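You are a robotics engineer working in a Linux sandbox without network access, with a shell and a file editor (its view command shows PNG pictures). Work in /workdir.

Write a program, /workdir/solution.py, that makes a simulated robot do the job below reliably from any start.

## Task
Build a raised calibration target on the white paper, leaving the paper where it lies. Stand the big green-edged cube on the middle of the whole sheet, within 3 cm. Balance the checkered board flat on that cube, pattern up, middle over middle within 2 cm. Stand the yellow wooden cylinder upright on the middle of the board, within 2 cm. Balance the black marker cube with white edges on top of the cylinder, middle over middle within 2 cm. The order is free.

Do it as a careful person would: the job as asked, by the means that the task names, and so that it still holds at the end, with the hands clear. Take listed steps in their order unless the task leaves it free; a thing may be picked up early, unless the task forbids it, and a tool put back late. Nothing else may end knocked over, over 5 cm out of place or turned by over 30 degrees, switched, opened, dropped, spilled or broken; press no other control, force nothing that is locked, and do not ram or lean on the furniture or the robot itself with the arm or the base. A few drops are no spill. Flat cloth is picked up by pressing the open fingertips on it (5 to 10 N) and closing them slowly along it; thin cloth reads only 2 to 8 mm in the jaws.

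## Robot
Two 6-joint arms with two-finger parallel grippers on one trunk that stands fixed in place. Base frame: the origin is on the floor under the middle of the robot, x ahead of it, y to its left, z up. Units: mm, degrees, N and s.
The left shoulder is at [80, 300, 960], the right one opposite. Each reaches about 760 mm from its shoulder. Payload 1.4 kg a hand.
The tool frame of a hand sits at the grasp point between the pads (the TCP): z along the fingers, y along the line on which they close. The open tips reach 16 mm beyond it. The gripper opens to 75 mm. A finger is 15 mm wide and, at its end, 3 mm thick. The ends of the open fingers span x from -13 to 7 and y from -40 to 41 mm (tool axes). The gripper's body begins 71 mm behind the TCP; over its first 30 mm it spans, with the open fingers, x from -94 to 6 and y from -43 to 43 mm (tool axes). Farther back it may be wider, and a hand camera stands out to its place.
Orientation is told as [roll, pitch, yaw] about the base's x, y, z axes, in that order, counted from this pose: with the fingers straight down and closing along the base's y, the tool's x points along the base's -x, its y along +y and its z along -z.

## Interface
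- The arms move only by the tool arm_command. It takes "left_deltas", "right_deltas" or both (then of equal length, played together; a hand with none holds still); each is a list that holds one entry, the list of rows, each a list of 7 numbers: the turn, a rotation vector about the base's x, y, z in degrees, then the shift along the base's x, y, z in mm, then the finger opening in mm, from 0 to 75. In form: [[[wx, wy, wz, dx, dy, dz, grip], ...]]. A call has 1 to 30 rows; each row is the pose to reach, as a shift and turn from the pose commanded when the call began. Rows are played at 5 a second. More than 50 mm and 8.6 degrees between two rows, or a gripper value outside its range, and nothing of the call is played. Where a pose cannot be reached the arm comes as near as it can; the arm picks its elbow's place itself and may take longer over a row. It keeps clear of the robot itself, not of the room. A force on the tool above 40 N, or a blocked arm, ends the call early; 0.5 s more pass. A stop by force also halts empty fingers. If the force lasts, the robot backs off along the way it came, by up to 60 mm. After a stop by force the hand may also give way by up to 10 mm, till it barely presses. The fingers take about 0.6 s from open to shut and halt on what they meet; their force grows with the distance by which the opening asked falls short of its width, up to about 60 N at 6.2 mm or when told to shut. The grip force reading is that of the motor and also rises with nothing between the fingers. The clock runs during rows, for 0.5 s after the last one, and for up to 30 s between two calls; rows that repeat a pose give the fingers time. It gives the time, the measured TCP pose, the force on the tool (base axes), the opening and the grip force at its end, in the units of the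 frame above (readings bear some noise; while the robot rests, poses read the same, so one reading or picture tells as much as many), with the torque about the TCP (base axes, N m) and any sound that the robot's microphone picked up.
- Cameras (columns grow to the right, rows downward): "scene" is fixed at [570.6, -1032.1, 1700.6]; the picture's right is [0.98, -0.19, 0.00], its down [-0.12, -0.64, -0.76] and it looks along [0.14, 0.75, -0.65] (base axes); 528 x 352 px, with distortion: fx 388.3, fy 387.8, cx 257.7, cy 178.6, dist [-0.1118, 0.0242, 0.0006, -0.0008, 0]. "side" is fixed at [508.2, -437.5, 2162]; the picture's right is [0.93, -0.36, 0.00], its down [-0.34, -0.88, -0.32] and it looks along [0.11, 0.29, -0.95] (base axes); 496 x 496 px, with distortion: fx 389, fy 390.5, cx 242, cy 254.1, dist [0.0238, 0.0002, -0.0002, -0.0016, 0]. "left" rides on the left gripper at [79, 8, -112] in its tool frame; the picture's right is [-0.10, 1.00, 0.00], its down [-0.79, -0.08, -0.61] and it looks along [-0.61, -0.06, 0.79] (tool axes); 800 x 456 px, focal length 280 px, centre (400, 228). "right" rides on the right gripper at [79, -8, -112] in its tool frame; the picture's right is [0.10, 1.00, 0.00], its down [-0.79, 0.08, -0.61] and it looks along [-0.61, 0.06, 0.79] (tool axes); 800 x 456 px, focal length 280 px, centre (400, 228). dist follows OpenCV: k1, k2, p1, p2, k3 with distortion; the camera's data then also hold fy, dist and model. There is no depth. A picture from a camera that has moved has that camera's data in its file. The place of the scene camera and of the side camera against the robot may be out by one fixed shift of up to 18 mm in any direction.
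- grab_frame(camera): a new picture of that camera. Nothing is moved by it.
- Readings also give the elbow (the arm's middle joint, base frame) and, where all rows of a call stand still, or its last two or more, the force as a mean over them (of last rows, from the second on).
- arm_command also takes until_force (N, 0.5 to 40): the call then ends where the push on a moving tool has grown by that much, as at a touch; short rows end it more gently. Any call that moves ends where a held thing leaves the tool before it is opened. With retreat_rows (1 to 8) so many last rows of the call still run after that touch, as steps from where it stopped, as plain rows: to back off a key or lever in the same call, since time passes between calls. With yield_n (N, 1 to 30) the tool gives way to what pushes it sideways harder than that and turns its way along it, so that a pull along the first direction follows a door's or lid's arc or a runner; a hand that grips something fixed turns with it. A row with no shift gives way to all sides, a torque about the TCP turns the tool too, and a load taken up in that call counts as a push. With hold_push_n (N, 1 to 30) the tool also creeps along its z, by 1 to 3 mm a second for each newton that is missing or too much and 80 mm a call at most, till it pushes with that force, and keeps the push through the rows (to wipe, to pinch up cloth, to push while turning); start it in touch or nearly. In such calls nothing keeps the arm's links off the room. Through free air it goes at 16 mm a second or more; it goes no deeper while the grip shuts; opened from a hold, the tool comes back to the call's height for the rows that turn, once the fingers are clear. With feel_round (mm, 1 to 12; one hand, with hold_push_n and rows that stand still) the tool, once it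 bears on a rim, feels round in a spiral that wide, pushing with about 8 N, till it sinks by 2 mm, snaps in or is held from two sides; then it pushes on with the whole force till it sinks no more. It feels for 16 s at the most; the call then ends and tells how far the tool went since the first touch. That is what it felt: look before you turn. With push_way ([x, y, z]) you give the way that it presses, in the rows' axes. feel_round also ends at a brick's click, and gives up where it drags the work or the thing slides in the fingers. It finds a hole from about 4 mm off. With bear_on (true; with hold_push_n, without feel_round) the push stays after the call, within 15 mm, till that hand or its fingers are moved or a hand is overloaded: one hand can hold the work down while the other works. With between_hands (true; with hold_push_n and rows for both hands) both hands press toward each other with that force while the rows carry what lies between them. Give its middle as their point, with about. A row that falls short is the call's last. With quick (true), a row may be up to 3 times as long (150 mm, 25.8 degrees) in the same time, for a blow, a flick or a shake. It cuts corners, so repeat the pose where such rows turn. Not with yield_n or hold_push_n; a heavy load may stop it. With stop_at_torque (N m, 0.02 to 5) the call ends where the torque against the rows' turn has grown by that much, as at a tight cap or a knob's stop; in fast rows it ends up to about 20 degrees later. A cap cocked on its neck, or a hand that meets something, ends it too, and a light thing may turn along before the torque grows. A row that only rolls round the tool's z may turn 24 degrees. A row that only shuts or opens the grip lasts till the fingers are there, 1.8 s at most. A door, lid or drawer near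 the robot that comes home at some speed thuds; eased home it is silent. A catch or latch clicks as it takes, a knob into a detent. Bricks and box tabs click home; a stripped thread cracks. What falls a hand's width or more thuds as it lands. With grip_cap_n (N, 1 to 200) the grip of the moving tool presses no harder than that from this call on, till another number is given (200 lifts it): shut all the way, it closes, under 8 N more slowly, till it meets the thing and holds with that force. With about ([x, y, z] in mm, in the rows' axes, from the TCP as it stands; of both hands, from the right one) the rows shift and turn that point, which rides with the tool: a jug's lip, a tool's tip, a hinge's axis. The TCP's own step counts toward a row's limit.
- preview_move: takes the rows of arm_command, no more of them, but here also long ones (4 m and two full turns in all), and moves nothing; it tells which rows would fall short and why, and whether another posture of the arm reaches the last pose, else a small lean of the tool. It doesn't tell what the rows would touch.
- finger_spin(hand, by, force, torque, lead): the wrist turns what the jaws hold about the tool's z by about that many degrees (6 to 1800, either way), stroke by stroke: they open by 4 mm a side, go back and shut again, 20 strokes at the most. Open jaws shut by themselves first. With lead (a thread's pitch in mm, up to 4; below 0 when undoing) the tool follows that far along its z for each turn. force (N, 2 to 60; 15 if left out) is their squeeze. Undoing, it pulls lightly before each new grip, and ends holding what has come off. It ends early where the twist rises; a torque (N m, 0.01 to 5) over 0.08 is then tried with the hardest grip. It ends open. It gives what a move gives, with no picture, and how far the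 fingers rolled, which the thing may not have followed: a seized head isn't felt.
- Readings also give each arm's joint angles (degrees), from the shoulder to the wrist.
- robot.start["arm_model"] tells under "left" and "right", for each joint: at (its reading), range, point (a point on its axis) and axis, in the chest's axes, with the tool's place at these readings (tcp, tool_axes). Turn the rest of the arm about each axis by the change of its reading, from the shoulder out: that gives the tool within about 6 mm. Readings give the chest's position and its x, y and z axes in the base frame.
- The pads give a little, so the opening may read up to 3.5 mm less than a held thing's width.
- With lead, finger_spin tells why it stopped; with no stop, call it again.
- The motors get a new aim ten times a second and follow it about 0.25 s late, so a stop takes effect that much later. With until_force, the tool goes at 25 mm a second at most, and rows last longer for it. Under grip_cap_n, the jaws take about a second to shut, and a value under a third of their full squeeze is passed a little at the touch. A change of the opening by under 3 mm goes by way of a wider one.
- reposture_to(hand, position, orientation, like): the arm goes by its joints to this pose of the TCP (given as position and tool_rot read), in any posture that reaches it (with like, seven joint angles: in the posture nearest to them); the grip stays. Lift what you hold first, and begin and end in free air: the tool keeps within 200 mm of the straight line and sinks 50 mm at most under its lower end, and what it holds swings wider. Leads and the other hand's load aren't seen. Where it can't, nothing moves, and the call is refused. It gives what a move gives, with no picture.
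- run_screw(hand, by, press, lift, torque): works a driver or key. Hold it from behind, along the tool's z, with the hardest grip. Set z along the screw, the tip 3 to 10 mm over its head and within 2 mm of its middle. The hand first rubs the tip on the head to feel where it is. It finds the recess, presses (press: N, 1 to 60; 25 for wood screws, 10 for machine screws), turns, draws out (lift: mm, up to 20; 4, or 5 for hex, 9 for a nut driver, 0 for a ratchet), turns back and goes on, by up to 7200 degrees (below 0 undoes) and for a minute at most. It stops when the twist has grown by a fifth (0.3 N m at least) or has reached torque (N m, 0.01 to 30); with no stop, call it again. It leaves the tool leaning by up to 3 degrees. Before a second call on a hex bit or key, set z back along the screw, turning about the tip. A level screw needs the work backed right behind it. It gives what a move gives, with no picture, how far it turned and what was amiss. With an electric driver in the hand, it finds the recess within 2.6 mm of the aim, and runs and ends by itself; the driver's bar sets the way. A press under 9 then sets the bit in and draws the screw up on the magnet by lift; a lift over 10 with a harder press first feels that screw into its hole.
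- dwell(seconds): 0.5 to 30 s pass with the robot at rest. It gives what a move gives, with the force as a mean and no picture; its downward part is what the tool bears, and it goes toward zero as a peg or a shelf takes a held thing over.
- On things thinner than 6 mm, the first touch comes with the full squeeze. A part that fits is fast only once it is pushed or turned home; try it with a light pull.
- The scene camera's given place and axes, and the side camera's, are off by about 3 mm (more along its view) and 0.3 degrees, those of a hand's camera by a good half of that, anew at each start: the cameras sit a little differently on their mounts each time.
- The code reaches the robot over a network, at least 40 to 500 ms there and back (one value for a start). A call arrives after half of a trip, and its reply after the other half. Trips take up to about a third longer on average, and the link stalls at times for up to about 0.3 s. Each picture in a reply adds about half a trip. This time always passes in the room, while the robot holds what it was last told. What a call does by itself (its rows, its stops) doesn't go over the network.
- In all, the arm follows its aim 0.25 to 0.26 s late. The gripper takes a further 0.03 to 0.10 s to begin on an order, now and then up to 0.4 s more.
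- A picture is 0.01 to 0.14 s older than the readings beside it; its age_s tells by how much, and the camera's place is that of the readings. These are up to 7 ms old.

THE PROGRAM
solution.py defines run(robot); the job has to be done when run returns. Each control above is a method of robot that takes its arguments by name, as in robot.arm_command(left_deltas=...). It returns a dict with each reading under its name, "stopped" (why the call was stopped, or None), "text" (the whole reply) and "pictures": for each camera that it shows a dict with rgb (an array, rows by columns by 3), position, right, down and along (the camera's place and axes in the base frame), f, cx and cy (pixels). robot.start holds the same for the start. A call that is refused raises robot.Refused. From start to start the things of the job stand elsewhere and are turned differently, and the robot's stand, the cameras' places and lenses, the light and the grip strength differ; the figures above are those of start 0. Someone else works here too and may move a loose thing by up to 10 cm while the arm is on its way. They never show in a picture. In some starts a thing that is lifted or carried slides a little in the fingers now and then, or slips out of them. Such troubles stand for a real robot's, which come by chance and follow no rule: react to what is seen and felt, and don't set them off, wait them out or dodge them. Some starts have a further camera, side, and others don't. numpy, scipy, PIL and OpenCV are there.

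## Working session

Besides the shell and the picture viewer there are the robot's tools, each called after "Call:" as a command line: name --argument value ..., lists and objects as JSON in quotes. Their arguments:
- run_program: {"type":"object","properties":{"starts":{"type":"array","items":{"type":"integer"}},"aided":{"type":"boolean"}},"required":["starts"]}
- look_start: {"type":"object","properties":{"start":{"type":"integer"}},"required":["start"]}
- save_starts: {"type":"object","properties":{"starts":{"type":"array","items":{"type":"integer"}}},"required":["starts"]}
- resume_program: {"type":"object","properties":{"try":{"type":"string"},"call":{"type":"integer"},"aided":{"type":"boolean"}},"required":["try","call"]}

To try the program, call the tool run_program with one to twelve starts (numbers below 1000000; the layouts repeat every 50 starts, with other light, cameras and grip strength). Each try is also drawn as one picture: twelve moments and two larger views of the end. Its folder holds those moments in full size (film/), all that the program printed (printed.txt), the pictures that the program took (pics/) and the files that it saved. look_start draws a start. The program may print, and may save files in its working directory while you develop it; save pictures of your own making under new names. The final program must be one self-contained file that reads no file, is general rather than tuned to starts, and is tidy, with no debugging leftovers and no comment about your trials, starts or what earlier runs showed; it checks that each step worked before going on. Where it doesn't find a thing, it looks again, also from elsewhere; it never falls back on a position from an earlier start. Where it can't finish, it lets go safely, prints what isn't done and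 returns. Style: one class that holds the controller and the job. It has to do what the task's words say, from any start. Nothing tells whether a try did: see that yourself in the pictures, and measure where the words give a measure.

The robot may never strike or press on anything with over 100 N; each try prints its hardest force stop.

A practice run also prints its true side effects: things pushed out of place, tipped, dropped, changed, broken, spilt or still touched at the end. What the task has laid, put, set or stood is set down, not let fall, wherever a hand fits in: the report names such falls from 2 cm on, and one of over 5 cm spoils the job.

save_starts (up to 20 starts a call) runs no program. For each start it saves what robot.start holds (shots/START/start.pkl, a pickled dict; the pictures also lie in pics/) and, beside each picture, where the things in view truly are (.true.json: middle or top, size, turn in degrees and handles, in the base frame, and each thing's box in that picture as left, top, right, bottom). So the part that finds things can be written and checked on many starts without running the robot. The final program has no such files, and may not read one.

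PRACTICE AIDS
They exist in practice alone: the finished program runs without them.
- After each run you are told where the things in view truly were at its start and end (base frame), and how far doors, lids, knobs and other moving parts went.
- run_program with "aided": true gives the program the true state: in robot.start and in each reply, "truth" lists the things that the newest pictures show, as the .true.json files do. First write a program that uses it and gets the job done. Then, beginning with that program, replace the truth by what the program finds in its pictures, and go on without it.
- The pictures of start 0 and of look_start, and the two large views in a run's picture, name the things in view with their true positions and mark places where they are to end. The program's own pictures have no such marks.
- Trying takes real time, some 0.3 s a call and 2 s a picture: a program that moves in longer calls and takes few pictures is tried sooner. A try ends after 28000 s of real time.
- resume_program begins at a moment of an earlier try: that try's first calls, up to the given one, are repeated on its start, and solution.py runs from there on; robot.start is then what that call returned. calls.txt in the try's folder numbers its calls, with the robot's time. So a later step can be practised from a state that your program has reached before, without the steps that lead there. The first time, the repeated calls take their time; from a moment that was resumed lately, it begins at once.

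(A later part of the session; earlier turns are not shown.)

```bash
cd /workdir/dev; cat p2_vision.py p3_sense.py
```

```text
# ---------------------------------------------------------------- vision

# The picture channel in which a thing stands out from the bench, and those that hint at it.
OUTLINE_CHANNEL = {"board": "pale", "green": "green", "marker": "pale", "cylinder": "yellow",
                   "blue": "blue"}
BLOB_CHANNELS = {"paper": ["white"], "board": ["dark", "white"], "green": ["green"],
                 "marker": ["dark", "pale"], "cylinder": ["yellow"], "blue": ["blue"]}
HUES = set(OUTLINE_CHANNEL.values())
LEAST_SLOPE, CLEAR_SLOPE, LEAST_CLIMB = 4.0, 15.0, 12.0
VENEER = 5.0  # So far down the bench's front has the colour of its top.

# The least error of a fitted pose, and the turns from which a search sets out.
FIT_FLOOR = {name: np.repeat(floor, 3) for name, floor in {
    "paper": (0.6, 0.3), "board": (0.4, 0.25), "green": (0.4, 0.5), "marker": (0.4, 0.5),
    "cylinder": (1.2, 2.0), "blue": (1.0, 1.5)}.items()}
RESTING_TURNS = {
    "paper": [about("z", range(0, 180, 30))], "board": [about("z", range(0, 360, 30))],
    "cylinder": [np.eye(4)[None], about("z", range(0, 180, 30)) @ about("y", 90)],
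    **{name: [about("z", range(0, 90, 18))] for name in ("green", "marker", "blue")}}
# Steps that bring the board's squares onto themselves, and so can deceive a fit.
CHECKER_ALIASES = [shift([15 * i, 15 * j + 12 * flip, 0]) @ about("z", 180 * flip)
                   for i, j, flip in product(range(-2, 3), range(-2, 3), (0, 1))
                   if (i + j + flip) % 2 == 0 and abs(i) + abs(j) <= 2]


def frame_edges(middle, half, spacing, outward, gap):
    """Edge samples round a rectangle: point, way to the brighter side, face normal, spacing, gap.

    The gap is how far off the edge may be searched before a like one comes.
    """
    rows = []
    for axis, side in product((0, 1), (-1, 1)):
        count = max(2, round(2 * half[1 - axis] / spacing))
        for along in (np.arange(count) + 0.5) / count * 2 - 1:
            point, way = np.array(middle, float), np.zeros(3)
            point[axis] += side * half[axis]
            point[1 - axis] += along * (half[1 - axis] - 1)
            way[axis] = side * outward
            rows.append([*point, *way, 0, 0, 1, spacing, gap])
    return np.array(rows)


def cube_print(name, squares):
    face = np.vstack([frame_edges((0, 0, SIZE[name][2] / 2), (half, half), 4, outward, gap)
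                      for half, outward, gap in squares])
    return np.vstack([np.hstack([face[:, i:i + 3] @ turn[:3, :3].T for i in (0, 3, 6)] + [face[:, 9:]])
                      for turn in CUBE_TURNS[:6]])


PRINTED = {
    "paper": ("white", frame_edges((0, 0, 0), SIZE["paper"] / 2, 8, -1, 60)),
    "board": ("grey", np.vstack([frame_edges((15 * i - 52.5, 15 * j - 24, 9), (7.5, 7.5), 7, 1, 12)
                                 for i in range(8) for j in range(5) if (i + j) % 2 == 0])),
    "green": ("grey", cube_print("green", [(16, 1, 5), (20, -1, 4.5)])),
    "marker": ("grey", cube_print("marker", [(21, 1, 6)])),
}


def picture_pose(picture):
    pose = shift(picture["position"])
    axes = np.array([picture["right"], picture["down"], picture["along"]], float).T
    pose[:3, :3] = Rotation.from_matrix(axes).as_matrix()
    return pose


def project(view, points):
    """Pixels and depths of points in the base frame."""
    local = (points - view["pose"][:3, 3]) @ view["pose"][:3, :3]
    return local[..., :2] / np.maximum(local[..., 2:], 1) * view["f"] + view["centre"], local[..., 2]


def sample(image, pixels):
    pixels = np.atleast_2d(pixels[..., 0]).astype("f4"), np.atleast_2d(pixels[..., 1]).astype("f4")
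    return cv2.remap(image, *pixels, cv2.INTER_LINEAR, borderMode=cv2.BORDER_REPLICATE)


def make_view(picture, mount, opening):
    """A hand camera's picture as channels, with a mask of what its own hand leaves free."""
    rgb = cv2.GaussianBlur(picture["rgb"].astype("f4"), (0, 0), 0.7)
    r, g, b = np.moveaxis(rgb, -1, 0)
    warm = np.maximum(r, g)
    view = {
        "f": picture["f"], "centre": np.array([picture["cx"], picture["cy"]]) - 0.5,
        "pose": mount, "mount": mount, "opening": opening,
        "rgb": rgb, "grey": 70 * np.log(rgb.mean(axis=2) + 12), "white": rgb.min(axis=2), "dark": 255 - rgb.max(axis=2),
        "pale": 120 * np.minimum((b + 8) / (warm + 8), 1),
        "green": 150 * np.maximum((g - np.maximum(r, b)) / (g + 20), -0.1),
        "blue": 150 * np.maximum((b - warm) / (b + 20), -0.1),
        "yellow": 250 * np.maximum((np.minimum(r, g) - b) / (warm + 20), 0.3),
    }
    finger = np.array([(7, 0, 17), (-13, 0, 17), (7, 4, 17), (7, 27, -58), (7, 27, -75),
                       (7, 0, -75), (-85, 0, -60)]) + [0, opening / 2, 0]
    body = np.array(list(product((-94, 7), (-60, 60), (-125, -62))))
    hidden = np.zeros(rgb.shape[:2], np.uint8)
    for part in (finger, finger * [1, -1, 1], body):
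        cv2.fillConvexPoly(hidden, cv2.convexHull(project(view, part)[0].astype(np.int32)), 1)
    hidden[[0, -1]] = hidden[:, [0, -1]] = 1
    view["free"] = 1 - cv2.dilate(hidden, np.ones((9, 9), np.uint8))
    wood = (view["free"] > 0) & (r > g * 1.15) & (g > b * 1.5) & (r > 80)
    view["wood"] = {key: float(np.median(view[key][wood])) if wood.any() else 0.0
                    for key in ("white", "dark", "pale", "yellow")}
    return view


def mask_spheres(view, middles, radii):
    """Marks what these spheres may hide as not free."""
    for pixel, depth, radius in zip(*project(view, middles), radii):
        if depth > 20:
            cv2.circle(view["free"], tuple(pixel.astype(int).tolist()), int(view["f"] * (radius + 4) / depth), 0, -1)


def in_sight(view, points, name=None):
    """Which points lie in the picture, behind neither the hand nor another thing."""
    pixels, depth = project(view, points)
    in_hand = carry_points(view["mount"] @ inverse(view["pose"]), points)
    in_jaws = box_distance(in_hand, np.array([60, view["opening"] / 2 + 2, 55])) < 0
    visible = (depth > 20) & ((sample(view["free"], pixels).reshape(depth.shape) > 0) | in_jaws)
    for other, pose in view["things"].items():
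        if other not in (name, "paper"):
            local = (points - pose[:3, 3]) @ pose[:3, :3]
            ray = (view["pose"][:3, 3] - points) @ pose[:3, :3] + 1e-9
            half = SIZE[other] / 2 + [1.5, 1.5, -2]
            near, far = np.sort([(-half - local) / ray, (half - local) / ray], axis=0)
            visible &= np.maximum(near.max(axis=-1), 0) >= np.minimum(far.min(axis=-1), 1)
    return visible


def printed_edges(view, name, pose):
    """Visible samples of the print: point, normal in the picture, and length, gap and probe in pixels."""
    table = PRINTED[name][1]
    points = carry_points(pose, table[:, :3])
    way, facing = table[:, 3:6] @ pose[:3, :3].T, table[:, 6:9] @ pose[:3, :3].T
    ray = view["pose"][:3, 3] - points
    pixels = project(view, points)[0]
    along = project(view, points + np.cross(way, facing))[0] - pixels
    length = np.linalg.norm(along, axis=1) + 1e-9
    normals = along[:, ::-1] * [1, -1] / length[:, None]
    across = (normals * (project(view, points + way)[0] - pixels)).sum(axis=1)
    gaps = np.abs(across) * table[:, 10]
    keep = ((ray * facing).sum(axis=1) > 0.12 * np.linalg.norm(ray, axis=1)) & (gaps > 2.2)
    edges = np.column_stack([points, normals * np.sign(across)[:, None], length * table[:, 9], gaps,
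                             np.minimum(gaps / 4, 3)])
    return edges[keep & in_sight(view, points, name)]


def outline_edges(view, name, pose):
    """Visible samples of the silhouette (of the board: its white top), in the same form."""
    points = carry_points(pose, corners(name)[1::2] if name == "board" else corners(name))
    pixels, depth = project(view, points)
    if depth.min() < 20:
        return np.empty((0, 8))
    hull = cv2.convexHull(pixels.astype("f4"), returnPoints=False).ravel()
    rows, probe = [], np.clip(4 * view["f"] / depth.mean(), 2.5, 9)
    for i, j in zip(hull, np.roll(hull, 1)):
        along = pixels[j] - pixels[i]
        length = np.hypot(*along) + 1e-9
        normal = np.array([along[1], -along[0]]) / length
        normal *= np.sign(normal @ (pixels.mean(axis=0) - pixels[i]))
        count = min(int(length / 5) + 1, 30)
        rows += [[*(points[i] + (points[j] - points[i]) * (k + 0.5) / count), *normal, length / count, 40, probe]
                 for k in range(count)]
    edges = np.array(rows)
    return edges[in_sight(view, edges[:, :3], name)]


def match_edges(view, channel, edges, reach):
    """How far along its normal each sample finds its edge in the picture; nan where it finds none.

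    An edge lies where the colour changes fastest. The channel has to climb across it, unless it
    is a clear silhouette. That climb is the second row of the result.
    """
    if not len(edges):
        return np.empty((2, 0))
    offsets = np.arange(-reach - 1, reach + 1.01, 0.5)
    normals, gaps, probes = edges[:, None, 3:5], edges[:, 6:7], edges[:, None, 7:]
    pixels = project(view, edges[:, :3])[0][:, None] + normals * offsets[:, None]
    colour = sample(view["rgb"], pixels)
    slope = np.linalg.norm(colour[:, 2:] - colour[:, :-2], axis=-1)
    before, here, after = slope[:, :-2], slope[:, 1:-1], slope[:, 2:]
    pixels, offsets = pixels[:, 2:-2], offsets[2:-2]
    climb = (sample(view[channel], pixels + normals * probes)
             - sample(view[channel], pixels - normals * np.minimum(probes, 3)))
    plausible = (climb > LEAST_CLIMB) | ((here > CLEAR_SLOPE) & (climb > -LEAST_CLIMB) & (channel in HUES))
    peak = (here >= before) & (here >= after) & (here > LEAST_SLOPE) & plausible & (np.abs(offsets) <= gaps)
    merit = peak * np.maximum(climb, LEAST_CLIMB) * np.sqrt(here) * np.exp(-0.5 * (offsets / reach) ** 2)
    best = np.arange(len(edges)), merit.argmax(axis=1)
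    bend = np.minimum((before - 2 * here + after)[best], -1e-3)
    found = np.where(peak[best], offsets[best[1]] + 0.25 * (before - after)[best] / bend, np.nan)
    return np.array([found, climb[best]])


def edge_sets(view, name, pose):
    """Channel and samples of a thing's edges; the set that proves the thing best comes first."""
    sets = [(PRINTED[name][0], printed_edges(view, name, pose))] if name in PRINTED else []
    if name in OUTLINE_CHANNEL:
        sets.append((OUTLINE_CHANNEL[name], outline_edges(view, name, pose)))
    return sets


def fit_pose(view, name, guess, spread, reach):
    """Fits a thing's edges to the picture, searching from `reach` pixels down to two.

    Gives the pose, its information matrix and its judgement. `spread` is the guess's covariance.
    """
    pose, prior, information = guess, np.linalg.inv(spread), np.zeros((6, 6))
    reaches = [r for r in (30, 22, 16, 12, 9, 6, 4) if r <= reach] + [3, 2, 2]
    for reach in reaches:
        sets = edge_sets(view, name, pose)
        if len(sets) == 2 and reach > 8 and len(sets[1][1]) > 10:
            sets = sets[1:]
        edges = np.vstack([edges for _, edges in sets])
        found = np.concatenate([match_edges(view, *each, reach)[0] for each in sets])
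        trust = np.concatenate([np.full(len(e), 0.1 if k else 1.0) for k, (_, e) in enumerate(sets)])
        trust *= np.minimum(edges[:, 5] / 5, 1)
        edges, trust, found = (a[np.isfinite(found)] for a in (edges, trust, found))
        if len(edges) < 8:
            return None
        pixels, depth = project(view, edges[:, :3])
        normals = edges[:, 3:5]
        outward = (normals * (pixels - view["centre"])).sum(axis=1)
        gain = np.column_stack([normals * view["f"], -outward]) / depth[:, None] @ view["pose"][:3, :3].T
        gain = np.hstack([gain, np.radians(np.cross(edges[:, :3] - pose[:3, 3], gain))])
        noise, step = max(0.6, reach / 4), np.zeros(6)
        for softness in (3, 1.5, 1):
            weight = trust / (noise ** 2 + ((found - gain @ step) / softness) ** 2)
            information = gain.T @ (gain * weight[:, None])
            step = np.linalg.solve(information + prior,
                                   gain.T @ (weight * found) + prior @ step_between(pose, guess))
        pose = nudged(pose, step)
    return {"pose": pose, "information": information, **judge_pose(view, name, pose)}


def judge_pose(view, name, pose):
    """The share of a thing's edges that the picture bears out, their length, and a merit to compare by."""
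    slack = max(1.2, 0.6 * view["f"] / distance(pose, view["pose"]))
    shares, lengths, merit = [], [], 0.0
    for k, (channel, edges) in enumerate(edge_sets(view, name, pose)):
        found, climb = match_edges(view, channel, edges, 3)
        good = edges[:, 5] * (np.abs(found) < slack + 0.8 * k) / (edges[:, 5].sum() + 1e-9)
        shares.append(good.sum())
        lengths.append(edges[:, 5].sum())
        merit += (0.5 if k else 1) * good @ (1 + np.tanh(climb / 150))
        if channel == "green" or (channel in HUES and not k):
            shares[0] *= good @ (climb > LEAST_CLIMB) > 0.3
    return {"share": shares[0], "merit": merit, "length": lengths[0]}


def convincing(fit, share):
    return fit is not None and fit["share"] >= share and fit["length"] >= 100


def best_fit(fits, share):
    return max((fit for fit in fits if convincing(fit, share)), key=lambda fit: fit["merit"], default=None)


def part_in_sight(view, name, pose):
    return in_sight(view, carry_points(pose, skin(name)), name).mean()


def vacated(view, name, pose):
    """Whether the picture, taken from near by and above the bench, shows that a thing is not at this pose."""
    if distance(pose, view["pose"]) > 300 or view["pose"][2, 3] < BENCH_Z + 25:
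        return False
    verdict = judge_pose(view, name, pose)
    return part_in_sight(view, name, pose) > 0.7 and verdict["length"] > 150 and verdict["share"] < 0.15


def blob_middles(view, name, channel, height):
    """Places at this height where the picture has a patch of about the thing's colour and size."""
    wood = view["wood"]
    level = {"white": wood["white"] * 1.3 + 55, "dark": 255 - (255 - wood["dark"]) * 0.5,
             "pale": wood["pale"] + 30, "yellow": wood["yellow"] + 28, "green": 15, "blue": 25}[channel]
    mask = ((view[channel] > level) & (view["free"] > 0)).astype(np.uint8)
    if channel != "white":
        mask = cv2.morphologyEx(mask, cv2.MORPH_CLOSE, np.ones((9, 9), np.uint8))
    mask = cv2.morphologyEx(mask, cv2.MORPH_OPEN, np.ones((3, 3), np.uint8))
    camera, places = view["pose"], []
    for contour in cv2.findContours(mask, cv2.RETR_EXTERNAL, cv2.CHAIN_APPROX_SIMPLE)[0]:
        hull = cv2.convexHull(contour)[:, 0]
        rays = np.column_stack([(hull - view["centre"]) / view["f"], np.ones(len(hull))]) @ camera[:3, :3].T
        if cv2.contourArea(hull) < 120 or rays[:, 2].max() > -0.03 or camera[2, 3] < height + 10:
            continue
        patch = (camera[:2, 3] + rays[:, :2] * (height - camera[2, 3]) / rays[:, 2:]).astype("f4")
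        place = np.r_[cv2.minAreaRect(patch)[0], height]
        whole = project(view, corners(name) + place)[0].astype("f4")
        part = cv2.contourArea(hull) / (cv2.contourArea(cv2.convexHull(whole)) + 1e-9)
        if 0.2 < part < 1.8 and 280 < place[0] < 1000 and abs(place[1]) < 650:
            places.append(place)
    return places


def find_front_edge(view):
    """The x at which the bench's top begins, or None if the picture does not show it well."""
    xs, ys = np.arange(240, 640, 0.5), np.arange(-450, 450, 6.0)
    points = np.stack(np.meshgrid(xs, ys, [BENCH_Z]), axis=-1)[:, :, 0]
    pixels, depth = project(view, points)
    usable = in_sight(view, points) & (depth < 450)
    wood = sample(view["pale"], pixels) < view["wood"]["pale"] + 11
    samples = []
    for seen, top in zip(usable, wood):
        runs = np.convolve(seen & top, np.ones(30), "valid") == 30
        first = runs.argmax()
        if runs.any() and first >= 30 and seen[first - 30:first].all() and top[first - 30:first].mean() < 0.3:
            samples.append(xs[first])
    if len(samples) < 15:
        return None
    edge = np.median(samples)
    slant = (edge - view["pose"][0, 3]) / (view["pose"][2, 3] - BENCH_Z)
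    agreed = np.mean(np.abs(samples - edge) < 3) > 0.7 and abs(slant) < 0.9
    return edge + VENEER * max(slant, 0) if agreed else None



# ---------------------------------------------------------------- the controller and the job

class TowerBuilder:
    """Finds the things, keeps the arms calibrated, and stacks the four layers."""

    def __init__(self, robot):
        self.robot = robot
        self.note(robot.start)
        self.command = dict(self.measured)
        self.opening = dict.fromkeys(SIDE, OPEN)
        self.sag = {hand: np.zeros(6) for hand in SIDE}
        self.mount = {hand: inverse(self.measured[hand]) @ picture_pose(robot.start["pictures"][hand])
                      for hand in SIDE}
        self.errors = {hand: np.zeros(len(ARM_SPREAD)) for hand in SIDE}
        self.covariance = np.diag(np.r_[ARM_SPREAD, ARM_SPREAD, np.ones(6 * len(SIZE))] ** 2)
        self.things = {}
        self.held = {}
        self.doubted = set()
        self.fallen = set()
        self.alarms = dict.fromkeys(SIZE, 0)
        self.edge = NEAREST_EDGE
        self.random = np.random.default_rng(0)
        self.unrest = 0.0
        self.placings = dict.fromkeys(LAYERS, 0)
        self.failed_placings = 0

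    # ------------------------------------------------------------ where the arms are

    def note(self, reply):
        self.reading = reply
        self.measured = {hand: read_pose(reply, hand) for hand in SIDE}

    def joints(self, hand):
        return arm_joints(inverse(FOOT[hand]) @ self.measured[hand])

    def width(self, hand):
        return self.reading[f"{hand}_gripper_width"]

    def links(self, hand, joints, errors=None):
        """True poses of elbow, forearm's end, wrist and tool at these joint readings."""
        errors = self.errors[hand] if errors is None else errors
        foot = nudged(FOOT[hand], errors[BASE])
        return [foot @ frame for frame in arm_frames(joints + errors[ZEROS] + errors[PLAY])]

    def tool(self, hand):
        return self.links(hand, self.joints(hand))[-1]

    def camera(self, hand, joints, errors):
        return self.links(hand, joints, errors)[-1] @ nudged(self.mount[hand], errors[MOUNT])

    def joints_for(self, hand, tool):
        """The joint readings at which the tool truly has this pose."""
        errors = self.errors[hand]
        return arm_joints(inverse(nudged(FOOT[hand], errors[BASE])) @ tool) - errors[ZEROS] - errors[PLAY]

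    # ------------------------------------------------------------ where the things are

    def scene(self):
        """The poses of all known things, those in a hand included."""
        return {**self.things, **{name: self.tool(hand) @ inverse(grip)
                                  for hand, (name, grip) in self.held.items()}}

    def level_under(self, name, pose):
        """The height of what a thing at this pose rests on."""
        level = BENCH_Z
        for other, lower in self.things.items():
            probe = np.r_[pose[:2, 3], lower[2, 3]]
            if other != name and lower[2, 3] < pose[2, 3] - 20 and thing_distance(other, lower, probe) < 3:
                level = max(level, top_of(other, lower))
        return level

    def resting(self, name, pose):
        """The nearest pose in which the thing stands flat, or the cylinder lies, on what is under it."""
        pose = likest(name, pose, np.eye(4))
        if name == "cylinder" and tilt(pose) > 45:
            turn = about("z", bearing(pose[:3, 2])) @ about("y", 90)
        else:
            turn = about("z", bearing(pose[:3, 0]))
        return shift([*pose[:2, 3], self.level_under(name, pose) - bottom_of(name, turn)]) @ turn

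    def forget(self, slot, spread):
        self.covariance[slot, :] = self.covariance[:, slot] = 0
        self.covariance[slot, slot] = np.diag(np.square(spread))

    def assume(self, name, pose, spread):
        self.things[name] = pose
        self.forget(SLOT[name], spread)

    def loosen(self, hand, kept, fresh):
        """Lets the joints sit anew in their play: a part of the old error is kept, and fresh variance comes in."""
        start = SLOT[hand].start
        self.errors[hand][PLAY] *= kept
        play = slice(start + PLAY.start, start + PLAY.stop)
        self.covariance[play, :] *= kept
        self.covariance[:, play] *= kept
        self.covariance[play, play] += np.diag(ARM_SPREAD[PLAY] ** 2) * fresh

    def sensitivity(self, view, name, pose):
        """How the pose at which a thing is seen changes with the filter's state."""
        matrix = np.zeros((6, len(self.covariance)))
        matrix[:, SLOT[name]] = np.eye(6)
        matrix[:, SLOT[view["hand"]]] = -view["drift"]
        matrix[:3, SLOT[view["hand"]]] -= np.radians(
            np.cross(view["drift"][3:].T, pose[:3, 3] - view["pose"][:3, 3])).T
        return matrix

    def fuse(self, view, name, fit):
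        """Kalman update with one fit; False if it does not agree with what is known."""
        pose = self.things[name]
        seen = step_between(pose, likest(name, fit["pose"], pose))
        ray = pose[:3, 3] - view["pose"][:3, 3]
        noise = np.linalg.inv(fit["information"] + np.eye(6) * 1e-4) * 2 + np.diag(FIT_FLOOR[name] ** 2)
        noise[:3, :3] += np.outer(ray, ray) * (FIT_FLOOR[name][0] * 0.01) ** 2
        matrix = self.sensitivity(view, name, pose)
        weight = np.linalg.inv(matrix @ self.covariance @ matrix.T + noise)
        if seen @ weight @ seen > 28:
            return False
        gain = self.covariance @ matrix.T @ weight
        change, keep = gain @ seen, np.eye(len(gain)) - gain @ matrix
        self.covariance = keep @ self.covariance @ keep.T + gain @ noise @ gain.T
        for hand in SIDE:
            self.errors[hand] += change[SLOT[hand]]
        self.things = {other: nudged(pose, change[SLOT[other]]) for other, pose in self.things.items()}
        return True

    def adopt(self, view, name, fit):
        """Takes a fit as the new place of a thing: resting if that agrees, else as it is seen."""
        before = dict(self.things), self.covariance.copy()
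        self.assume(name, self.resting(name, fit["pose"]), ANYWHERE_FLAT)
        for play in (0, 20):
            self.loosen(view["hand"], 1, play)
            if self.fuse(view, name, fit):
                return True
        if name != "paper" and convincing(fit, 0.9) and bottom_of(name, fit["pose"]) > BENCH_Z - 4:
            self.assume(name, fit["pose"], ANYWHERE)
            return self.fuse(view, name, fit)
        self.things, self.covariance = before
        return False

    def expected_spread(self, view, name, pose, own):
        """Covariance of the pose at which a thing should appear, given its own spread."""
        matrix = self.sensitivity(view, name, pose)
        matrix[:, SLOT[name]] = 0
        return matrix @ self.covariance @ matrix.T + np.diag(np.square(own))

    def track(self, view, name):
        """Fits a thing near the pose at which it is expected."""
        pose = self.things[name]
        spread = self.expected_spread(view, name, pose, [3, 3, 1, 1, 1, 3])
        scale = view["f"] / max(distance(pose, view["pose"]), 80)
        reach = 2.5 * scale * np.sqrt(np.diag(spread)[:3].max())
        fits = [fit_pose(view, name, pose, spread, pixels) for pixels in (4, max(reach, 9))]
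        return best_fit(fits, 0.7)

    def track_held(self, view, holder):
        """Fits a thing between the pads, where it can only slide or swivel. False if it is not seen."""
        (name, grip), tool = self.held[holder], self.tool(holder)
        pose = tool @ inverse(grip)
        if judge_pose(view, name, pose)["length"] < 50:
            return False
        axes = np.kron(np.eye(2), tool[:3, :3])
        firm = [4, 1.5, 4, 0.3, 0.3, 0.3] if holder == view["hand"] else [5, 4, 5, 1.5, 2, 1.5]
        spreads = [axes @ np.diag(np.square(firm) + [0, 0, 0, 0, swivel ** 2, 0]) @ axes.T for swivel in (0, 6)]
        best = None
        for slide in range(0, 31, 6):
            steps = {(x, 0, z, 0, 0, 0) for x, z in product(range(-slide, slide + 1, 6), repeat=2)
                     if max(abs(x), abs(z)) == slide}
            fits = [fit_pose(view, name, nudged(pose, axes @ step), spread, 9)
                    for step, spread in product(steps, spreads)]
            for fit in fits[1::2]:
                if fit:
                    fit["merit"] -= 0.15
            best = best_fit([best, *fits], 0.7)
            if slide >= 6 and convincing(best, 0.85):
                break
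        if best:
            self.held[holder] = name, inverse(likest(name, best["pose"], pose)) @ tool
        return best is not None

    def search(self, view, name):
        """Fits a thing to each patch of its colour, wherever it may have come to rest."""
        levels = [BENCH_Z] + [top_of(other, pose) for other, pose in self.things.items()
                              if other in LAYERS and name in LAYERS[LAYERS.index(other) + 1:][:2]]
        fits = []
        for level, turns, channel in product(levels, RESTING_TURNS[name], BLOB_CHANNELS[name]):
            for place in blob_middles(view, name, channel, level - bottom_of(name, turns[0])):
                if any(thing_distance(other, pose, place) < 5 for other, pose in view["things"].items()
                       if other not in (name, "paper")):
                    continue
                for guess in shift(place) @ turns:
                    spread = self.expected_spread(view, name, guess, [25, 25, 2, 2, 2, 15])
                    fits.append(fit_pose(view, name, guess, spread, 30))
        best = best_fit(fits, 0.4)
        if best and name == "board":
            spread = self.expected_spread(view, name, best["pose"], [4, 4, 2, 2, 2, 3])
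            fits += [fit_pose(view, name, best["pose"] @ step, spread, 4) for step in CHECKER_ALIASES]
        best = best_fit(fits, 0.8)
        return best if best and part_in_sight(view, name, best["pose"]) > 0.6 else None

    def take_view(self, hand):
        """A new picture of a hand's camera, with the way its pose depends on the arm's errors."""
        picture = self.robot.grab_frame(camera=hand)["pictures"][hand]
        self.measured[hand] = picture_pose(picture) @ inverse(self.mount[hand])
        self.loosen(hand, 0.5, 3 if hand in self.held else 0.75)
        view = make_view(picture, self.mount[hand], self.width(hand))
        joints, errors = self.joints(hand), self.errors[hand]
        camera = self.camera(hand, joints, errors)
        view.update(hand=hand, pose=camera, drift=np.array(
            [step_between(camera, self.camera(hand, joints, errors + step)) * 10
             for step in np.eye(len(errors)) * 0.1]).T)
        mask_spheres(view, *self.spheres(OTHER[hand], self.joints(OTHER[hand]), self.width(OTHER[hand])))
        return view

    def look(self, hand, *wanted):
        """Takes a picture and updates all that it shows. Gives the names of the things seen."""
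        view = self.take_view(hand)
        joints, errors, wanted = self.joints(hand), self.errors[hand], {*wanted, *self.doubted}
        holders = {name: holder for holder, (name, _) in self.held.items()}
        seen = set()
        for name in sorted(SIZE, key=lambda name: (name in holders, name not in self.things)):
            view["pose"], view["things"] = self.camera(hand, joints, errors), self.scene()
            known = name in self.things
            fit = self.track(view, name) if known else None
            if name in holders:
                if self.track_held(view, holders[name]):
                    seen.add(name)
            elif fit and self.fuse(view, name, fit):
                seen.add(name)
            elif fit or not known or name in wanted or part_in_sight(view, name, self.things[name]) > 0.7:
                fit = best_fit([fit, self.search(view, name)], 0.8)
                if fit and self.adopt(view, name, fit):
                    seen.add(name)
                elif known and name not in self.doubted and self.alarms[name] < 3 \
                        and vacated(view, name, self.things[name]):
                    self.alarms[name] += 1
                    self.doubted.add(name)
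        view["pose"], view["things"] = self.camera(hand, joints, errors), self.scene()
        edge = find_front_edge(view) if seen - set(holders) and "board" in view["things"] else None
        if edge is not None and ("edge" in wanted or abs(edge - self.edge) < 8):
            self.edge = edge
            seen.add("edge")
        self.doubted -= seen
        return seen
```

```bash
cd /workdir/dev; cat p4_plan.py p5_move.py
```

```text
    # ------------------------------------------------------------ room to move

    def spheres(self, hand, joints, opening):
        """Middles and radii of spheres that cover hand and forearm."""
        _, forearm, wrist, tool = self.links(hand, joints)
        finger = FINGER_SPHERES + [0, opening / 2, 0, 0]
        parts = [(tool, np.vstack([finger, finger * [1, -1, 1, 1], BODY_SPHERES, CAMERA_SPHERE[hand]])),
                 (wrist, WRIST_SPHERES), (forearm, FOREARM_SPHERES)]
        return (np.concatenate([carry_points(frame, part[:, :3]) for frame, part in parts], axis=-2),
                np.concatenate([part[:, 3] for _, part in parts]))

    def world(self, hand, without=(), parked=False):
        """The obstacles for a hand: things by their names, and the other arm as a few big spheres."""
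        other = OTHER[hand]
        own = self.held.get(hand, [None])[0]
        world = {name: pose for name, pose in self.scene().items() if name not in (*without, own, "paper")}
        elbow, forearm, _, tool = self.links(other, PARKED[other] if parked else self.joints(other))
        world["arm"] = np.vstack([carry_points(frame, points) for frame, points in (
            (tool, HAND_OUTLINE), (forearm, FOREARM_SPHERES[:, :3]),
            (elbow, np.outer([-90, -180, -270], [0, 0, 1])))])
        return world

    def room(self, points, world):
        """The distance from each point to the nearest obstacle."""
        outside = np.stack([self.edge - points[..., 0], points[..., 2] - BENCH_Z], axis=-1)
        room = np.minimum(np.linalg.norm(np.maximum(outside, 0), axis=-1) + np.minimum(outside.max(axis=-1), 0),
                          box_distance(points - PLATFORM_MIDDLE, PLATFORM_HALF))
        if not room.size:
            return room
        low, high = points.reshape(-1, 3).min(axis=0), points.reshape(-1, 3).max(axis=0)
        for name, pose in world.items():
            for middle in pose if name == "arm" else [pose[:3, 3]]:
                if box_distance(middle - (low + high) / 2, (high - low) / 2) < 200:
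                    room = np.minimum(room, np.linalg.norm(points - middle, axis=-1) - ARM_BERTH if name == "arm"
                                      else thing_distance(name, pose, points))
        return room

    def clearance(self, hand, joints, opening, world):
        points, radii = self.spheres(hand, joints, opening)
        return (self.room(points, world) - radii).min(axis=-1)

    def ease(self, hand, stations, opening, world):
        """How well the hand can pass through these tool poses (first axis): 0 is the limit, 1 ample."""
        joints = self.joints_for(hand, np.asarray(stations))
        ease = joint_margin(joints).min(axis=0) / 6
        some = ease > 0
        ease[some] = np.minimum(ease[some], self.clearance(hand, joints[:, some], opening, world).min(axis=0) / 12)
        return np.minimum(ease, 1) + 0.04 * np.clip(ease, 0, 4)

    def grip_ease(self, hand, name, tools, world):
        """The ease of taking or leaving a thing at these tool poses."""
        stations = tools, tools @ rise(-BACK_OFF), rise(LIFT) @ tools
        return self.ease(hand, stations, APPROACH_WIDTH[name], world)

    # ------------------------------------------------------------ choosing grips

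    def pick_options(self, hand, name, pose, grips, world):
        """For each grip, the ease of the best way to take the thing with it, and that tool pose."""
        if name == "board":
            tools = pose @ grips
            level = np.cross([0, 0, 1], tools[:, :3, 2])
            dips = np.array([0, 7, 14, 21])
            turns = Rotation.from_rotvec(np.multiply.outer(dips, level).reshape(-1, 3), degrees=True)
            tools = np.tile(tools, (len(dips), 1, 1, 1))
            tools[..., :3, :3] = turns.as_matrix().reshape(len(dips), -1, 3, 3) @ tools[..., :3, :3]
            extra = 0.008 * dips[:, None]
        else:
            # The closing jaws turn a lying cylinder straight, so they may meet it askew.
            frames = alike_frames(name, pose)
            skews = [0, -10, 10, -20, 20, -30, 30] if name == "cylinder" and tilt(frames[0]) > 45 else [0]
            tools = np.array([nudged(frame, [0, 0, 0, 0, 0, skew]) for frame in frames for skew in skews])[:, None] @ grips
            extra = 0.006 * np.tile(np.abs(skews), len(frames))[:, None]
        ease = self.grip_ease(hand, name, tools, world) - extra
        return ease.max(axis=0), tools[ease.argmax(axis=0), np.arange(len(grips))]

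    def place_options(self, hand, name, targets, grips, world):
        """For each grip, the ease of the best of these target poses, and that pose."""
        room, points = np.full(len(targets), np.inf), carry_points(targets, skin(name))
        for other, pose in world.items():
            if other != "arm":
                under = (other == SUPPORT[name]) & (targets[:, 2, 3] > top_of(other, pose) + 5)
                room = np.minimum(room, np.where(under, np.inf, thing_distance(other, pose, points).min(axis=1)))
        ease = self.grip_ease(hand, name, targets[:, None] @ grips, world)
        ease = np.where(room[:, None] < 14, np.minimum(ease, (room[:, None] - 4) / 12), ease)
        return ease.max(axis=0), targets[ease.argmax(axis=0)]

    def tower_targets(self, name):
        """The poses, in every turn, that a layer may have in the tower."""
        lower = ("paper",) + LAYERS[:LAYERS.index(name)]
        base = [each for each in lower if each == "paper" or self.offset(each) < np.inf][-1]
        place = self.things[base][:2, 3]
        if base == "paper":
            way = min((foot[:2, 3] - place for foot in FOOT.values()), key=np.linalg.norm)
            place = place + way * np.clip(np.linalg.norm(way) - 675, 0, 17) / np.linalg.norm(way)
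        return standing(name, place, np.arange(0, 360, 8), BENCH_Z + sum(SIZE[each][2] for each in lower))

    def free_spots(self, name, keep_off=()):
        """Places on the bare bench where a cube or the cylinder can be left."""
        spots = np.array(list(product(self.edge + np.array([50, 90, 140, 200]), range(-400, 330, 45), [BENCH_Z])))
        for other, pose in self.things.items():
            if other != name:
                level = np.column_stack([spots[:, :2], np.full(len(spots), pose[2, 3])])
                spots = spots[thing_distance(other, pose, level) > (40 if other == "paper" else 70)]
        for point in keep_off:
            spots = spots[np.linalg.norm(spots + [0, 0, 40] - point, axis=1) > 90]
        return spots

    def spare_places(self, name):
        """Poses in which a layer can be left beside the tower; the board must overhang the edge."""
        if name == "board":
            spots, turns = [(self.edge + FOOTHOLD, y, BENCH_Z) for y in range(-400, 401, 40)], range(0, 360, 90)
        else:
            spots, turns = self.free_spots(name), range(0, 360, 30)
        return np.concatenate([standing(name, spot, turns, BENCH_Z) for spot in spots])

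    def plan_move(self, name, pose, targets, without=()):
        """The best hand and grip to bring a thing from a pose to one of the targets."""
        plans = [{"ease": -1.0, "merit": -9.0}]
        grips, costs = GRIPS[name]
        for hand in SIDE:
            world = self.world(hand, (name, *without), parked=True)
            pick, tools = self.pick_options(hand, name, pose, grips, world)
            some = np.flatnonzero(pick > 0)
            if len(some):
                place, goals = self.place_options(hand, name, targets, grips[some], world)
                ease = np.minimum(pick[some], place)
                merit = ease + 0.1 * (pick[some] + place) - costs[some] + self.random.normal(0, self.unrest, len(some))
                best = merit.argmax()
                tool, grip = tools[some[best]], grips[some[best]]
                plans.append({"ease": ease[best], "merit": merit[best], "hand": hand, "name": name, "tool": tool,
                              "grip": grip, "targets": targets, "stations": [tool, goals[best] @ grip]})
        return max(plans, key=lambda plan: plan["merit"])

    def plan_relay(self, name, without=(), keep_off=()):
        """A move to the free spot and turn from which a thing can best go on to the tower."""
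        pose, spots, grips = self.things[name], self.free_spots(name, keep_off), GRIPS[name][0]
        lying = tilt(likest(name, pose, np.eye(4))) > 45
        plans = [{"ease": -1.0, "merit": -9.0}]
        for turns in RESTING_TURNS[name][:1 + lying] if len(spots) else []:
            frames = np.array([alike_frames(name, rise(-bottom_of(name, turn)) @ turn) for turn in turns])
            frames = shift(spots)[:, None, None] @ frames[:, ::2 if frames.shape[1] > 4 else 1]
            legs = np.full((2, len(spots), len(turns)), -1.0)
            for hand in SIDE:
                world = self.world(hand, (name, *without), parked=True)
                ends = (self.pick_options(hand, name, pose, grips, world)[0],
                        self.place_options(hand, name, self.tower_targets(name), grips, world)[0])
                for leg, end in zip(legs, ends):
                    some = np.flatnonzero(end > max(0.7 * end.max(), 0))
                    for index in some[::len(some) // 14 + 1]:
                        ease = self.grip_ease(hand, name, frames @ grips[index], world).max(axis=-1)
                        np.maximum(leg, np.minimum(ease, end[index]), out=leg)
            merit = legs.min(axis=0) + 0.1 * legs.sum(axis=0) + 0.0005 * np.minimum(spots[:, :1] - self.edge, 100)
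            merit -= 0.0002 * np.linalg.norm(spots - pose[:3, 3], axis=1)[:, None]
            best = np.unravel_index(merit.argmax(), merit.shape)
            plan = self.plan_move(name, pose, alike_frames(name, frames[best][0]), without)
            plans.append({**plan, "ease": min(plan["ease"], legs[1][best]), "merit": merit[best], "relay": True})
        return max(plans, key=lambda plan: plan["merit"])

    def plan_pull(self, without=()):
        """The best stroke to draw the board over the front edge, with the fingertips behind its far side."""
        pose = self.things["board"]
        sides = pose @ about("z", range(0, 360, 90)) @ shift([(75, 0, -9), (55, 0, -9)] * 2)
        start = sides[sides[:, 0, 0].argmax()]
        end = shift([self.edge + FOOTHOLD + np.linalg.norm((inverse(pose) @ start)[:2, 3]), pose[1, 3], BENCH_Z])
        goal = end @ inverse(start) @ pose
        onward = self.plan_move("board", goal, self.tower_targets("board"), without)
        sweep = carry_points(straight_line(pose, goal, 15), skin("board")[1::2])
        choices = np.array(list(product(range(10, 56, 3), (0, -15, 15))))
        plans = []
        for hand in SIDE:
            world = self.world(hand, ("board", *without), parked=True)
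            strokes = np.array([[hook_pose(side, *choice, gap) for choice in choices]
                                for side, gap in ((start, HOOK_GAP), (end, 0))])
            ease = self.ease(hand, np.vstack([rise(7) @ strokes, rise(HOOK_LIFT) @ strokes]), OPEN, world)
            ease = np.minimum(ease, min(onward["ease"] + 0.2, self.room(sweep, world).min() / 10))
            merit = ease - 0.004 * choices[:, 0] - 0.005 * np.abs(choices[:, 1])
            best = merit.argmax()
            plans.append({"ease": ease[best], "merit": merit[best], "hand": hand, "name": "board",
                          "stroke": strokes[:, best], "swept": sweep.reshape(-1, 3),
                          "stations": [*strokes[:, best], *onward.get("stations", [])]})
        return max(plans, key=lambda plan: plan["merit"])

    def plan_layer(self, name, without=()):
        """The next step that brings a layer nearer to its place."""
        pose = self.things[name]
        plan = self.plan_move(name, pose, self.tower_targets(name), without)
        if plan["ease"] > 0.7:
            return plan
        if name != "board":
            detour = self.plan_relay(name, without)
        elif pose[0, 3] > self.edge + FOOTHOLD + 3 and pose[2, 3] < BENCH_Z + 14:
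            detour = self.plan_pull(without)
        else:
            return plan
        return detour if detour["ease"] > plan["ease"] + 0.1 else plan

    def plan_step(self, name):
        """As plan_layer, but a layer that rests on this one or is in the way is moved aside first."""
        if self.burden(name):
            while self.burden(name):
                name = self.burden(name)
            return {**self.plan_move(name, self.things[name], self.spare_places(name)), "relay": True}
        plan = self.plan_layer(name)
        later = LAYERS[LAYERS.index(name) + 1:]
        blockers = [(other,) for other in later if other != "board"] + [("cylinder", "marker")] * (len(later) > 1)
        for without in blockers if plan["ease"] < 0.6 else []:
            freed = self.plan_layer(name, without)
            if freed["ease"] > max(plan["ease"] + 0.3, 0.3):
                keep_off = [*carry_points(np.array(freed["stations"]), HAND_OUTLINE).reshape(-1, 3),
                            *freed.get("swept", [])]
                clearing = self.plan_relay(without[0], keep_off=keep_off)
                if clearing["ease"] > 0.2:
                    return clearing
        return plan

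    # ------------------------------------------------------------ choosing viewpoints and routes

    def viewpoint(self, hand, point):
        """Joint angles from which the hand's camera sees a point well, and what that view costs."""
        outward = bearing(point - FOOT[hand][:3, 3])
        turn, pitch, reach = np.array(list(product(range(-60, 61, 15), range(0, 81, 8), (200, 250, 310, 390, 490)))).T
        tools = pointing(outward + turn, pitch)
        cameras = point - reach[:, None] * (tools[:, :3, :3] @ SIGHT)
        tools[:, :3, 3] = cameras - tools[:, :3, :3] @ self.mount[hand][:3, 3]
        joints, world = self.joints_for(hand, tools), self.world(hand)
        points, radii = self.spheres(hand, joints, OPEN)
        height = (points[..., 2] - radii).min(axis=1) - BENCH_Z
        room = (self.room(points, world) - radii).min(axis=1)
        rays = point + np.linspace(0.4, 1, 7)[:, None, None] * (cameras - point)
        cost = (reach / 250 + (pitch / 55) ** 2 + np.abs(turn) / 200
                + np.abs(joints - self.joints(hand)).max(axis=1) / 200
                + 2 * (self.room(rays, world).min(axis=0) < 25) + self.random.normal(0, 8 * self.unrest, len(turn)))
        cost[(joint_margin(joints) < 3) | (height < 100) | (room < 45)] = np.inf
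        return joints[cost.argmin()], cost.min()

    def overhead(self, hand, tool):
        """Joint angles high over a tool pose, but no higher than the way down to it is free."""
        joints = within_limits(self.joints_for(hand, rise(np.arange(0, 61, 10)) @ tool))
        room = self.clearance(hand, joints, self.width(hand), self.world(hand))
        return joints[np.minimum.accumulate(room) >= min(room[0], 12) - 2][-1]

    def laden_clearance(self, hand, joints, world):
        """The clearance of the hand and of what it holds."""
        room = self.clearance(hand, joints, self.width(hand), world)
        if hand in self.held:
            name, grip = self.held[hand]
            poses = self.links(hand, joints)[-1] @ inverse(grip)
            room = np.minimum(room, self.room(carry_points(poses, skin(name)), world).min(axis=-1))
        return room

    def low_way(self, hand, start, goal):
        """Stops along the direct way, as low as there is room, so that a held thing has little way to fall."""
        tools, lifts = self.links(hand, np.linspace(start, goal, 20))[-1], np.arange(180, -240, -5)
        world = self.world(hand)
        del world["arm"]
        room = self.laden_clearance(hand, self.joints_for(hand, rise(lifts)[:, None] @ tools), world)
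        floor = tools[:, 2, 3] + lifts[(room < BERTH).argmax(axis=0)] + 8
        apart = np.linalg.norm(tools[:, None, :2, 3] - tools[:, :2, 3], axis=-1)
        floor = (floor - 1.2 * np.maximum(apart - 20, 0)).max(axis=1)
        heights = np.minimum(np.maximum.accumulate(floor), np.maximum.accumulate(floor[::-1])[::-1])
        return within_limits(self.joints_for(hand, rise(heights - tools[:, 2, 3]) @ tools))

    def route(self, hand, goal):
        """A free joint path to the goal, or None: direct or low if that keeps clear, else higher or nearer the body."""
        start, world = self.joints(hand), self.world(hand)
        ends = self.links(hand, np.array([start, goal]))[-1]
        inward = FOOT[hand][:3, 3] - ends[:, :3, 3]
        inward *= [1, 1, 0] / np.linalg.norm(inward[:, :2], axis=1)[:, None]
        detours = [within_limits(self.joints_for(hand, shift(inward * back + [0, 0, up]) @ ends))
                   for back in (0, 70, 160) for up in (25, 55, 100, 160, 230)]
        options = [[]] + detours + [[PARKED[hand]]] + [[a, PARKED[hand], b] for a, b in detours[2::5]]
        if hand in self.held:
            options.insert(1, self.low_way(hand, start, goal))
        best, best_slack = None, -np.inf
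        for stops in options:
            path = joint_path(start, *stops, goal)
            tools, room = self.links(hand, path)[-1], self.laden_clearance(hand, path, world)
            gone = np.r_[0, np.linalg.norm(np.diff(tools[:, :3, 3], axis=0), axis=1).cumsum()]
            wanted = np.minimum(np.minimum(room[0] + 0.1 * gone, room[-1] + 0.1 * (gone[-1] - gone)), BERTH)
            slack = (room - wanted).min()
            if slack > -3:
                return path
            if slack > best_slack and room.min() > min(5, room[0] - 1, room[-1] - 1):
                best, best_slack = path, slack
        return best

    # ------------------------------------------------------------ moving

    def play(self, hand, poses, openings):
        """Sends poses (as the arm reads them) and finger openings as one call. Gives what went wrong, if anything."""
        rows = [[*map(float, np.roll(step_between(self.command[hand], pose), 3)), float(opening)]
                for pose, opening in zip(poses, openings)]
        try:
            self.note(self.robot.arm_command(**{f"{hand}_deltas": [rows]}))
        except self.robot.Refused as refusal:
            return f"was refused a move ({refusal})"
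        self.command[hand], self.opening[hand] = poses[-1], openings[-1]
        trouble = self.reading["stopped"] or ("fell short" if "out of reach" in self.reading["text"] else None)
        if trouble:
            # The robot now counts on from about where the hand is; a load has drawn it down since.
            joints, lag = self.joints(hand), joint_lag(self.joints(hand))
            self.sag[hand] *= hand in self.held and self.holds(hand, self.held[hand][0])
            drop = self.sag[hand] - np.clip(self.sag[hand], -lag, lag)
            self.command[hand] = FOOT[hand] @ arm_frames(joints + drop)[-1]
            self.restate(hand, self.command[hand])
        return trouble

    def restate(self, hand, pose):
        """Commands a nearby pose outright, not as a step, so that robot and program agree on it again."""
        turn = Rotation.from_matrix((pose @ FINGERS_DOWN)[:3, :3]).as_euler("xyz", degrees=True)
        try:
            self.note(self.robot.reposture_to(hand=hand, position=pose[:3, 3].tolist(), orientation=turn.tolist(),
                                              like=list(self.reading[f"{hand}_joint angles"])))
        except self.robot.Refused:
            return
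        self.command[hand] = self.measured[hand] if self.reading["stopped"] else pose

    def joint_aims(self, hand, path, bearing_load):
        """The commands that drive the arm along a joint path, and those that just keep it at each point.

        The first lead each joint by its lag and by its sag under the load; on a short way, a joint
        that is seen to trail farther keeps that lead. The second let friction bear a part of a
        heavy load, as the robot takes too wide a gap at the end of a call for a blocked arm.
        """
        first = arm_joints(inverse(FOOT[hand]) @ self.command[hand])
        lead, lag = first - self.sag[hand] - path[0], joint_lag(path[-1])
        most = lag + (1.2 if np.abs(path - path[0]).max() < 20 else 0)
        low, high = np.clip(lead, -most, -lag), np.clip(lead, lag, most)
        sags = load_sag(path, *self.held[hand]) if bearing_load and hand in self.held else 0 * path
        driving = [first]
        for before, joints, sag in zip(path, path[1:], sags[1:]):
            lead = np.clip(lead + 8 * (joints - before), low, high)
            driving.append(joints + lead + sag)
        self.sag[hand] = sags[-1]
        heavy = (np.abs(sags) > lag) & (np.abs(sags).sum(axis=1, keepdims=True) > 3.5)
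        keeping = np.where(heavy, path + sags - 0.9 * lag * np.sign(sags), driving)
        return np.clip([driving, keeping], JOINT_LOW + 0.3, JOINT_HIGH - 0.3)

    def follow(self, hand, path, speed, bearing_load=True):
        """Moves along a joint path, starting and ending gently, and lets the arm come to rest."""
        aims = self.joint_aims(hand, path, bearing_load)
        poses = arm_frames(aims[0])[-1]
        steps = np.array([step_between(a, b) for a, b in zip(poses, poses[1:])])
        rows = np.max([np.linalg.norm(steps[:, :3], axis=1) / speed,
                       np.linalg.norm(steps[:, 3:], axis=1) / (2 + speed / 8),
                       np.abs(np.diff(aims[0], axis=0)).max(axis=1) / (2 + speed / 6)], axis=0)
        rows = np.r_[0, rows.cumsum()]
        count = int(rows[-1]) + 3
        pace = np.minimum(np.minimum(np.arange(count) + 1, count - np.arange(count)) / 3, 1)
        pace = np.r_[pace, 0, 0].cumsum()
        aims = np.apply_along_axis(lambda angles: np.interp(pace / pace[-1] * rows[-1], rows, angles), 1, aims)
        driving, keeping = FOOT[hand] @ arm_frames(aims)[-1]
        for part in np.array_split(range(len(driving)), len(driving) // 29 + 1):
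            poses = [*driving[part], keeping[part[-1]]]
            trouble = self.play(hand, poses, [self.opening[hand]] * len(poses))
            if trouble and "blocked" in trouble and hand in self.held:
                # Sag under a load can pass for a block; the arm is free if it gets there after all.
                self.restate(hand, driving[part[-1]])
                trouble = trouble if distance(self.measured[hand], poses[-1]) > 45 else None
            if trouble:
                raise RuntimeError(f"the {hand} hand {trouble}")

    def travel(self, hand, goal, may_clear=True):
        """Goes through free air; the other hand makes way if it has to."""
        path = self.route(hand, goal)
        if path is None and may_clear and OTHER[hand] not in self.held:
            self.travel(OTHER[hand], PARKED[OTHER[hand]], may_clear=False)
            path = self.route(hand, goal)
        if path is None:
            raise RuntimeError(f"no free way for the {hand} hand")
        self.follow(hand, path, CARRYING if hand in self.held else FAST)

    def glide(self, hand, tool, speed, bearing_load=True):
        """Moves the tool in a straight line."""
        path = self.joints_for(hand, straight_line(self.tool(hand), tool, 3))
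        self.follow(hand, np.vstack([self.joints(hand), within_limits(path[1:])]), speed, bearing_load)

    def glide_exactly(self, hand, tool, speed, tolerance=2.5):
        """Glides and corrects until the tool is there."""
        for _ in range(4):
            self.glide(hand, tool, speed)
            miss = step_between(self.tool(hand), tool)
            if np.linalg.norm(miss[:3]) > 15:
                raise RuntimeError(f"the {hand} hand is held up")
            if np.linalg.norm(miss[:3]) < tolerance and np.linalg.norm(miss[3:]) < 1.5:
                return

    def set_fingers(self, hand, *openings):
        """Takes the fingers through these openings; if the call is cut short, straight to the last."""
        for rows in (openings, openings[-1:] * 4):
            trouble = self.play(hand, [self.command[hand]] * len(rows), rows)
            if not trouble:
                return
        raise RuntimeError(f"the {hand} hand {trouble}")

    def withdraw(self, hand):
        """Opens an empty hand and takes it out from among the things, backward or upward."""
        if self.opening[hand] == 0:
            self.set_fingers(hand, *np.linspace(self.width(hand), 50, 5).clip(0, OPEN)[1:])
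        world, tool = self.world(hand), self.tool(hand)
        if self.clearance(hand, self.joints(hand), self.width(hand), world) < 25:
            ends = [rise(up) @ tool @ rise(-back) for up, back in ((0, BACK_OFF), (BACK_OFF, 0), (30, 30))]
            ways = np.array([[nudged(tool, step_between(tool, end) * part) for end in ends]
                             for part in np.linspace(0.2, 1, 5)])
            ease = np.mean([self.ease(hand, [stations], self.width(hand), world) for stations in ways], axis=0)
            self.glide(hand, ends[ease.argmax()], SLOW)

    def park(self, hand):
        if np.abs(self.joints(hand) - PARKED[hand]).max() > 4:
            self.travel(hand, PARKED[hand])
```

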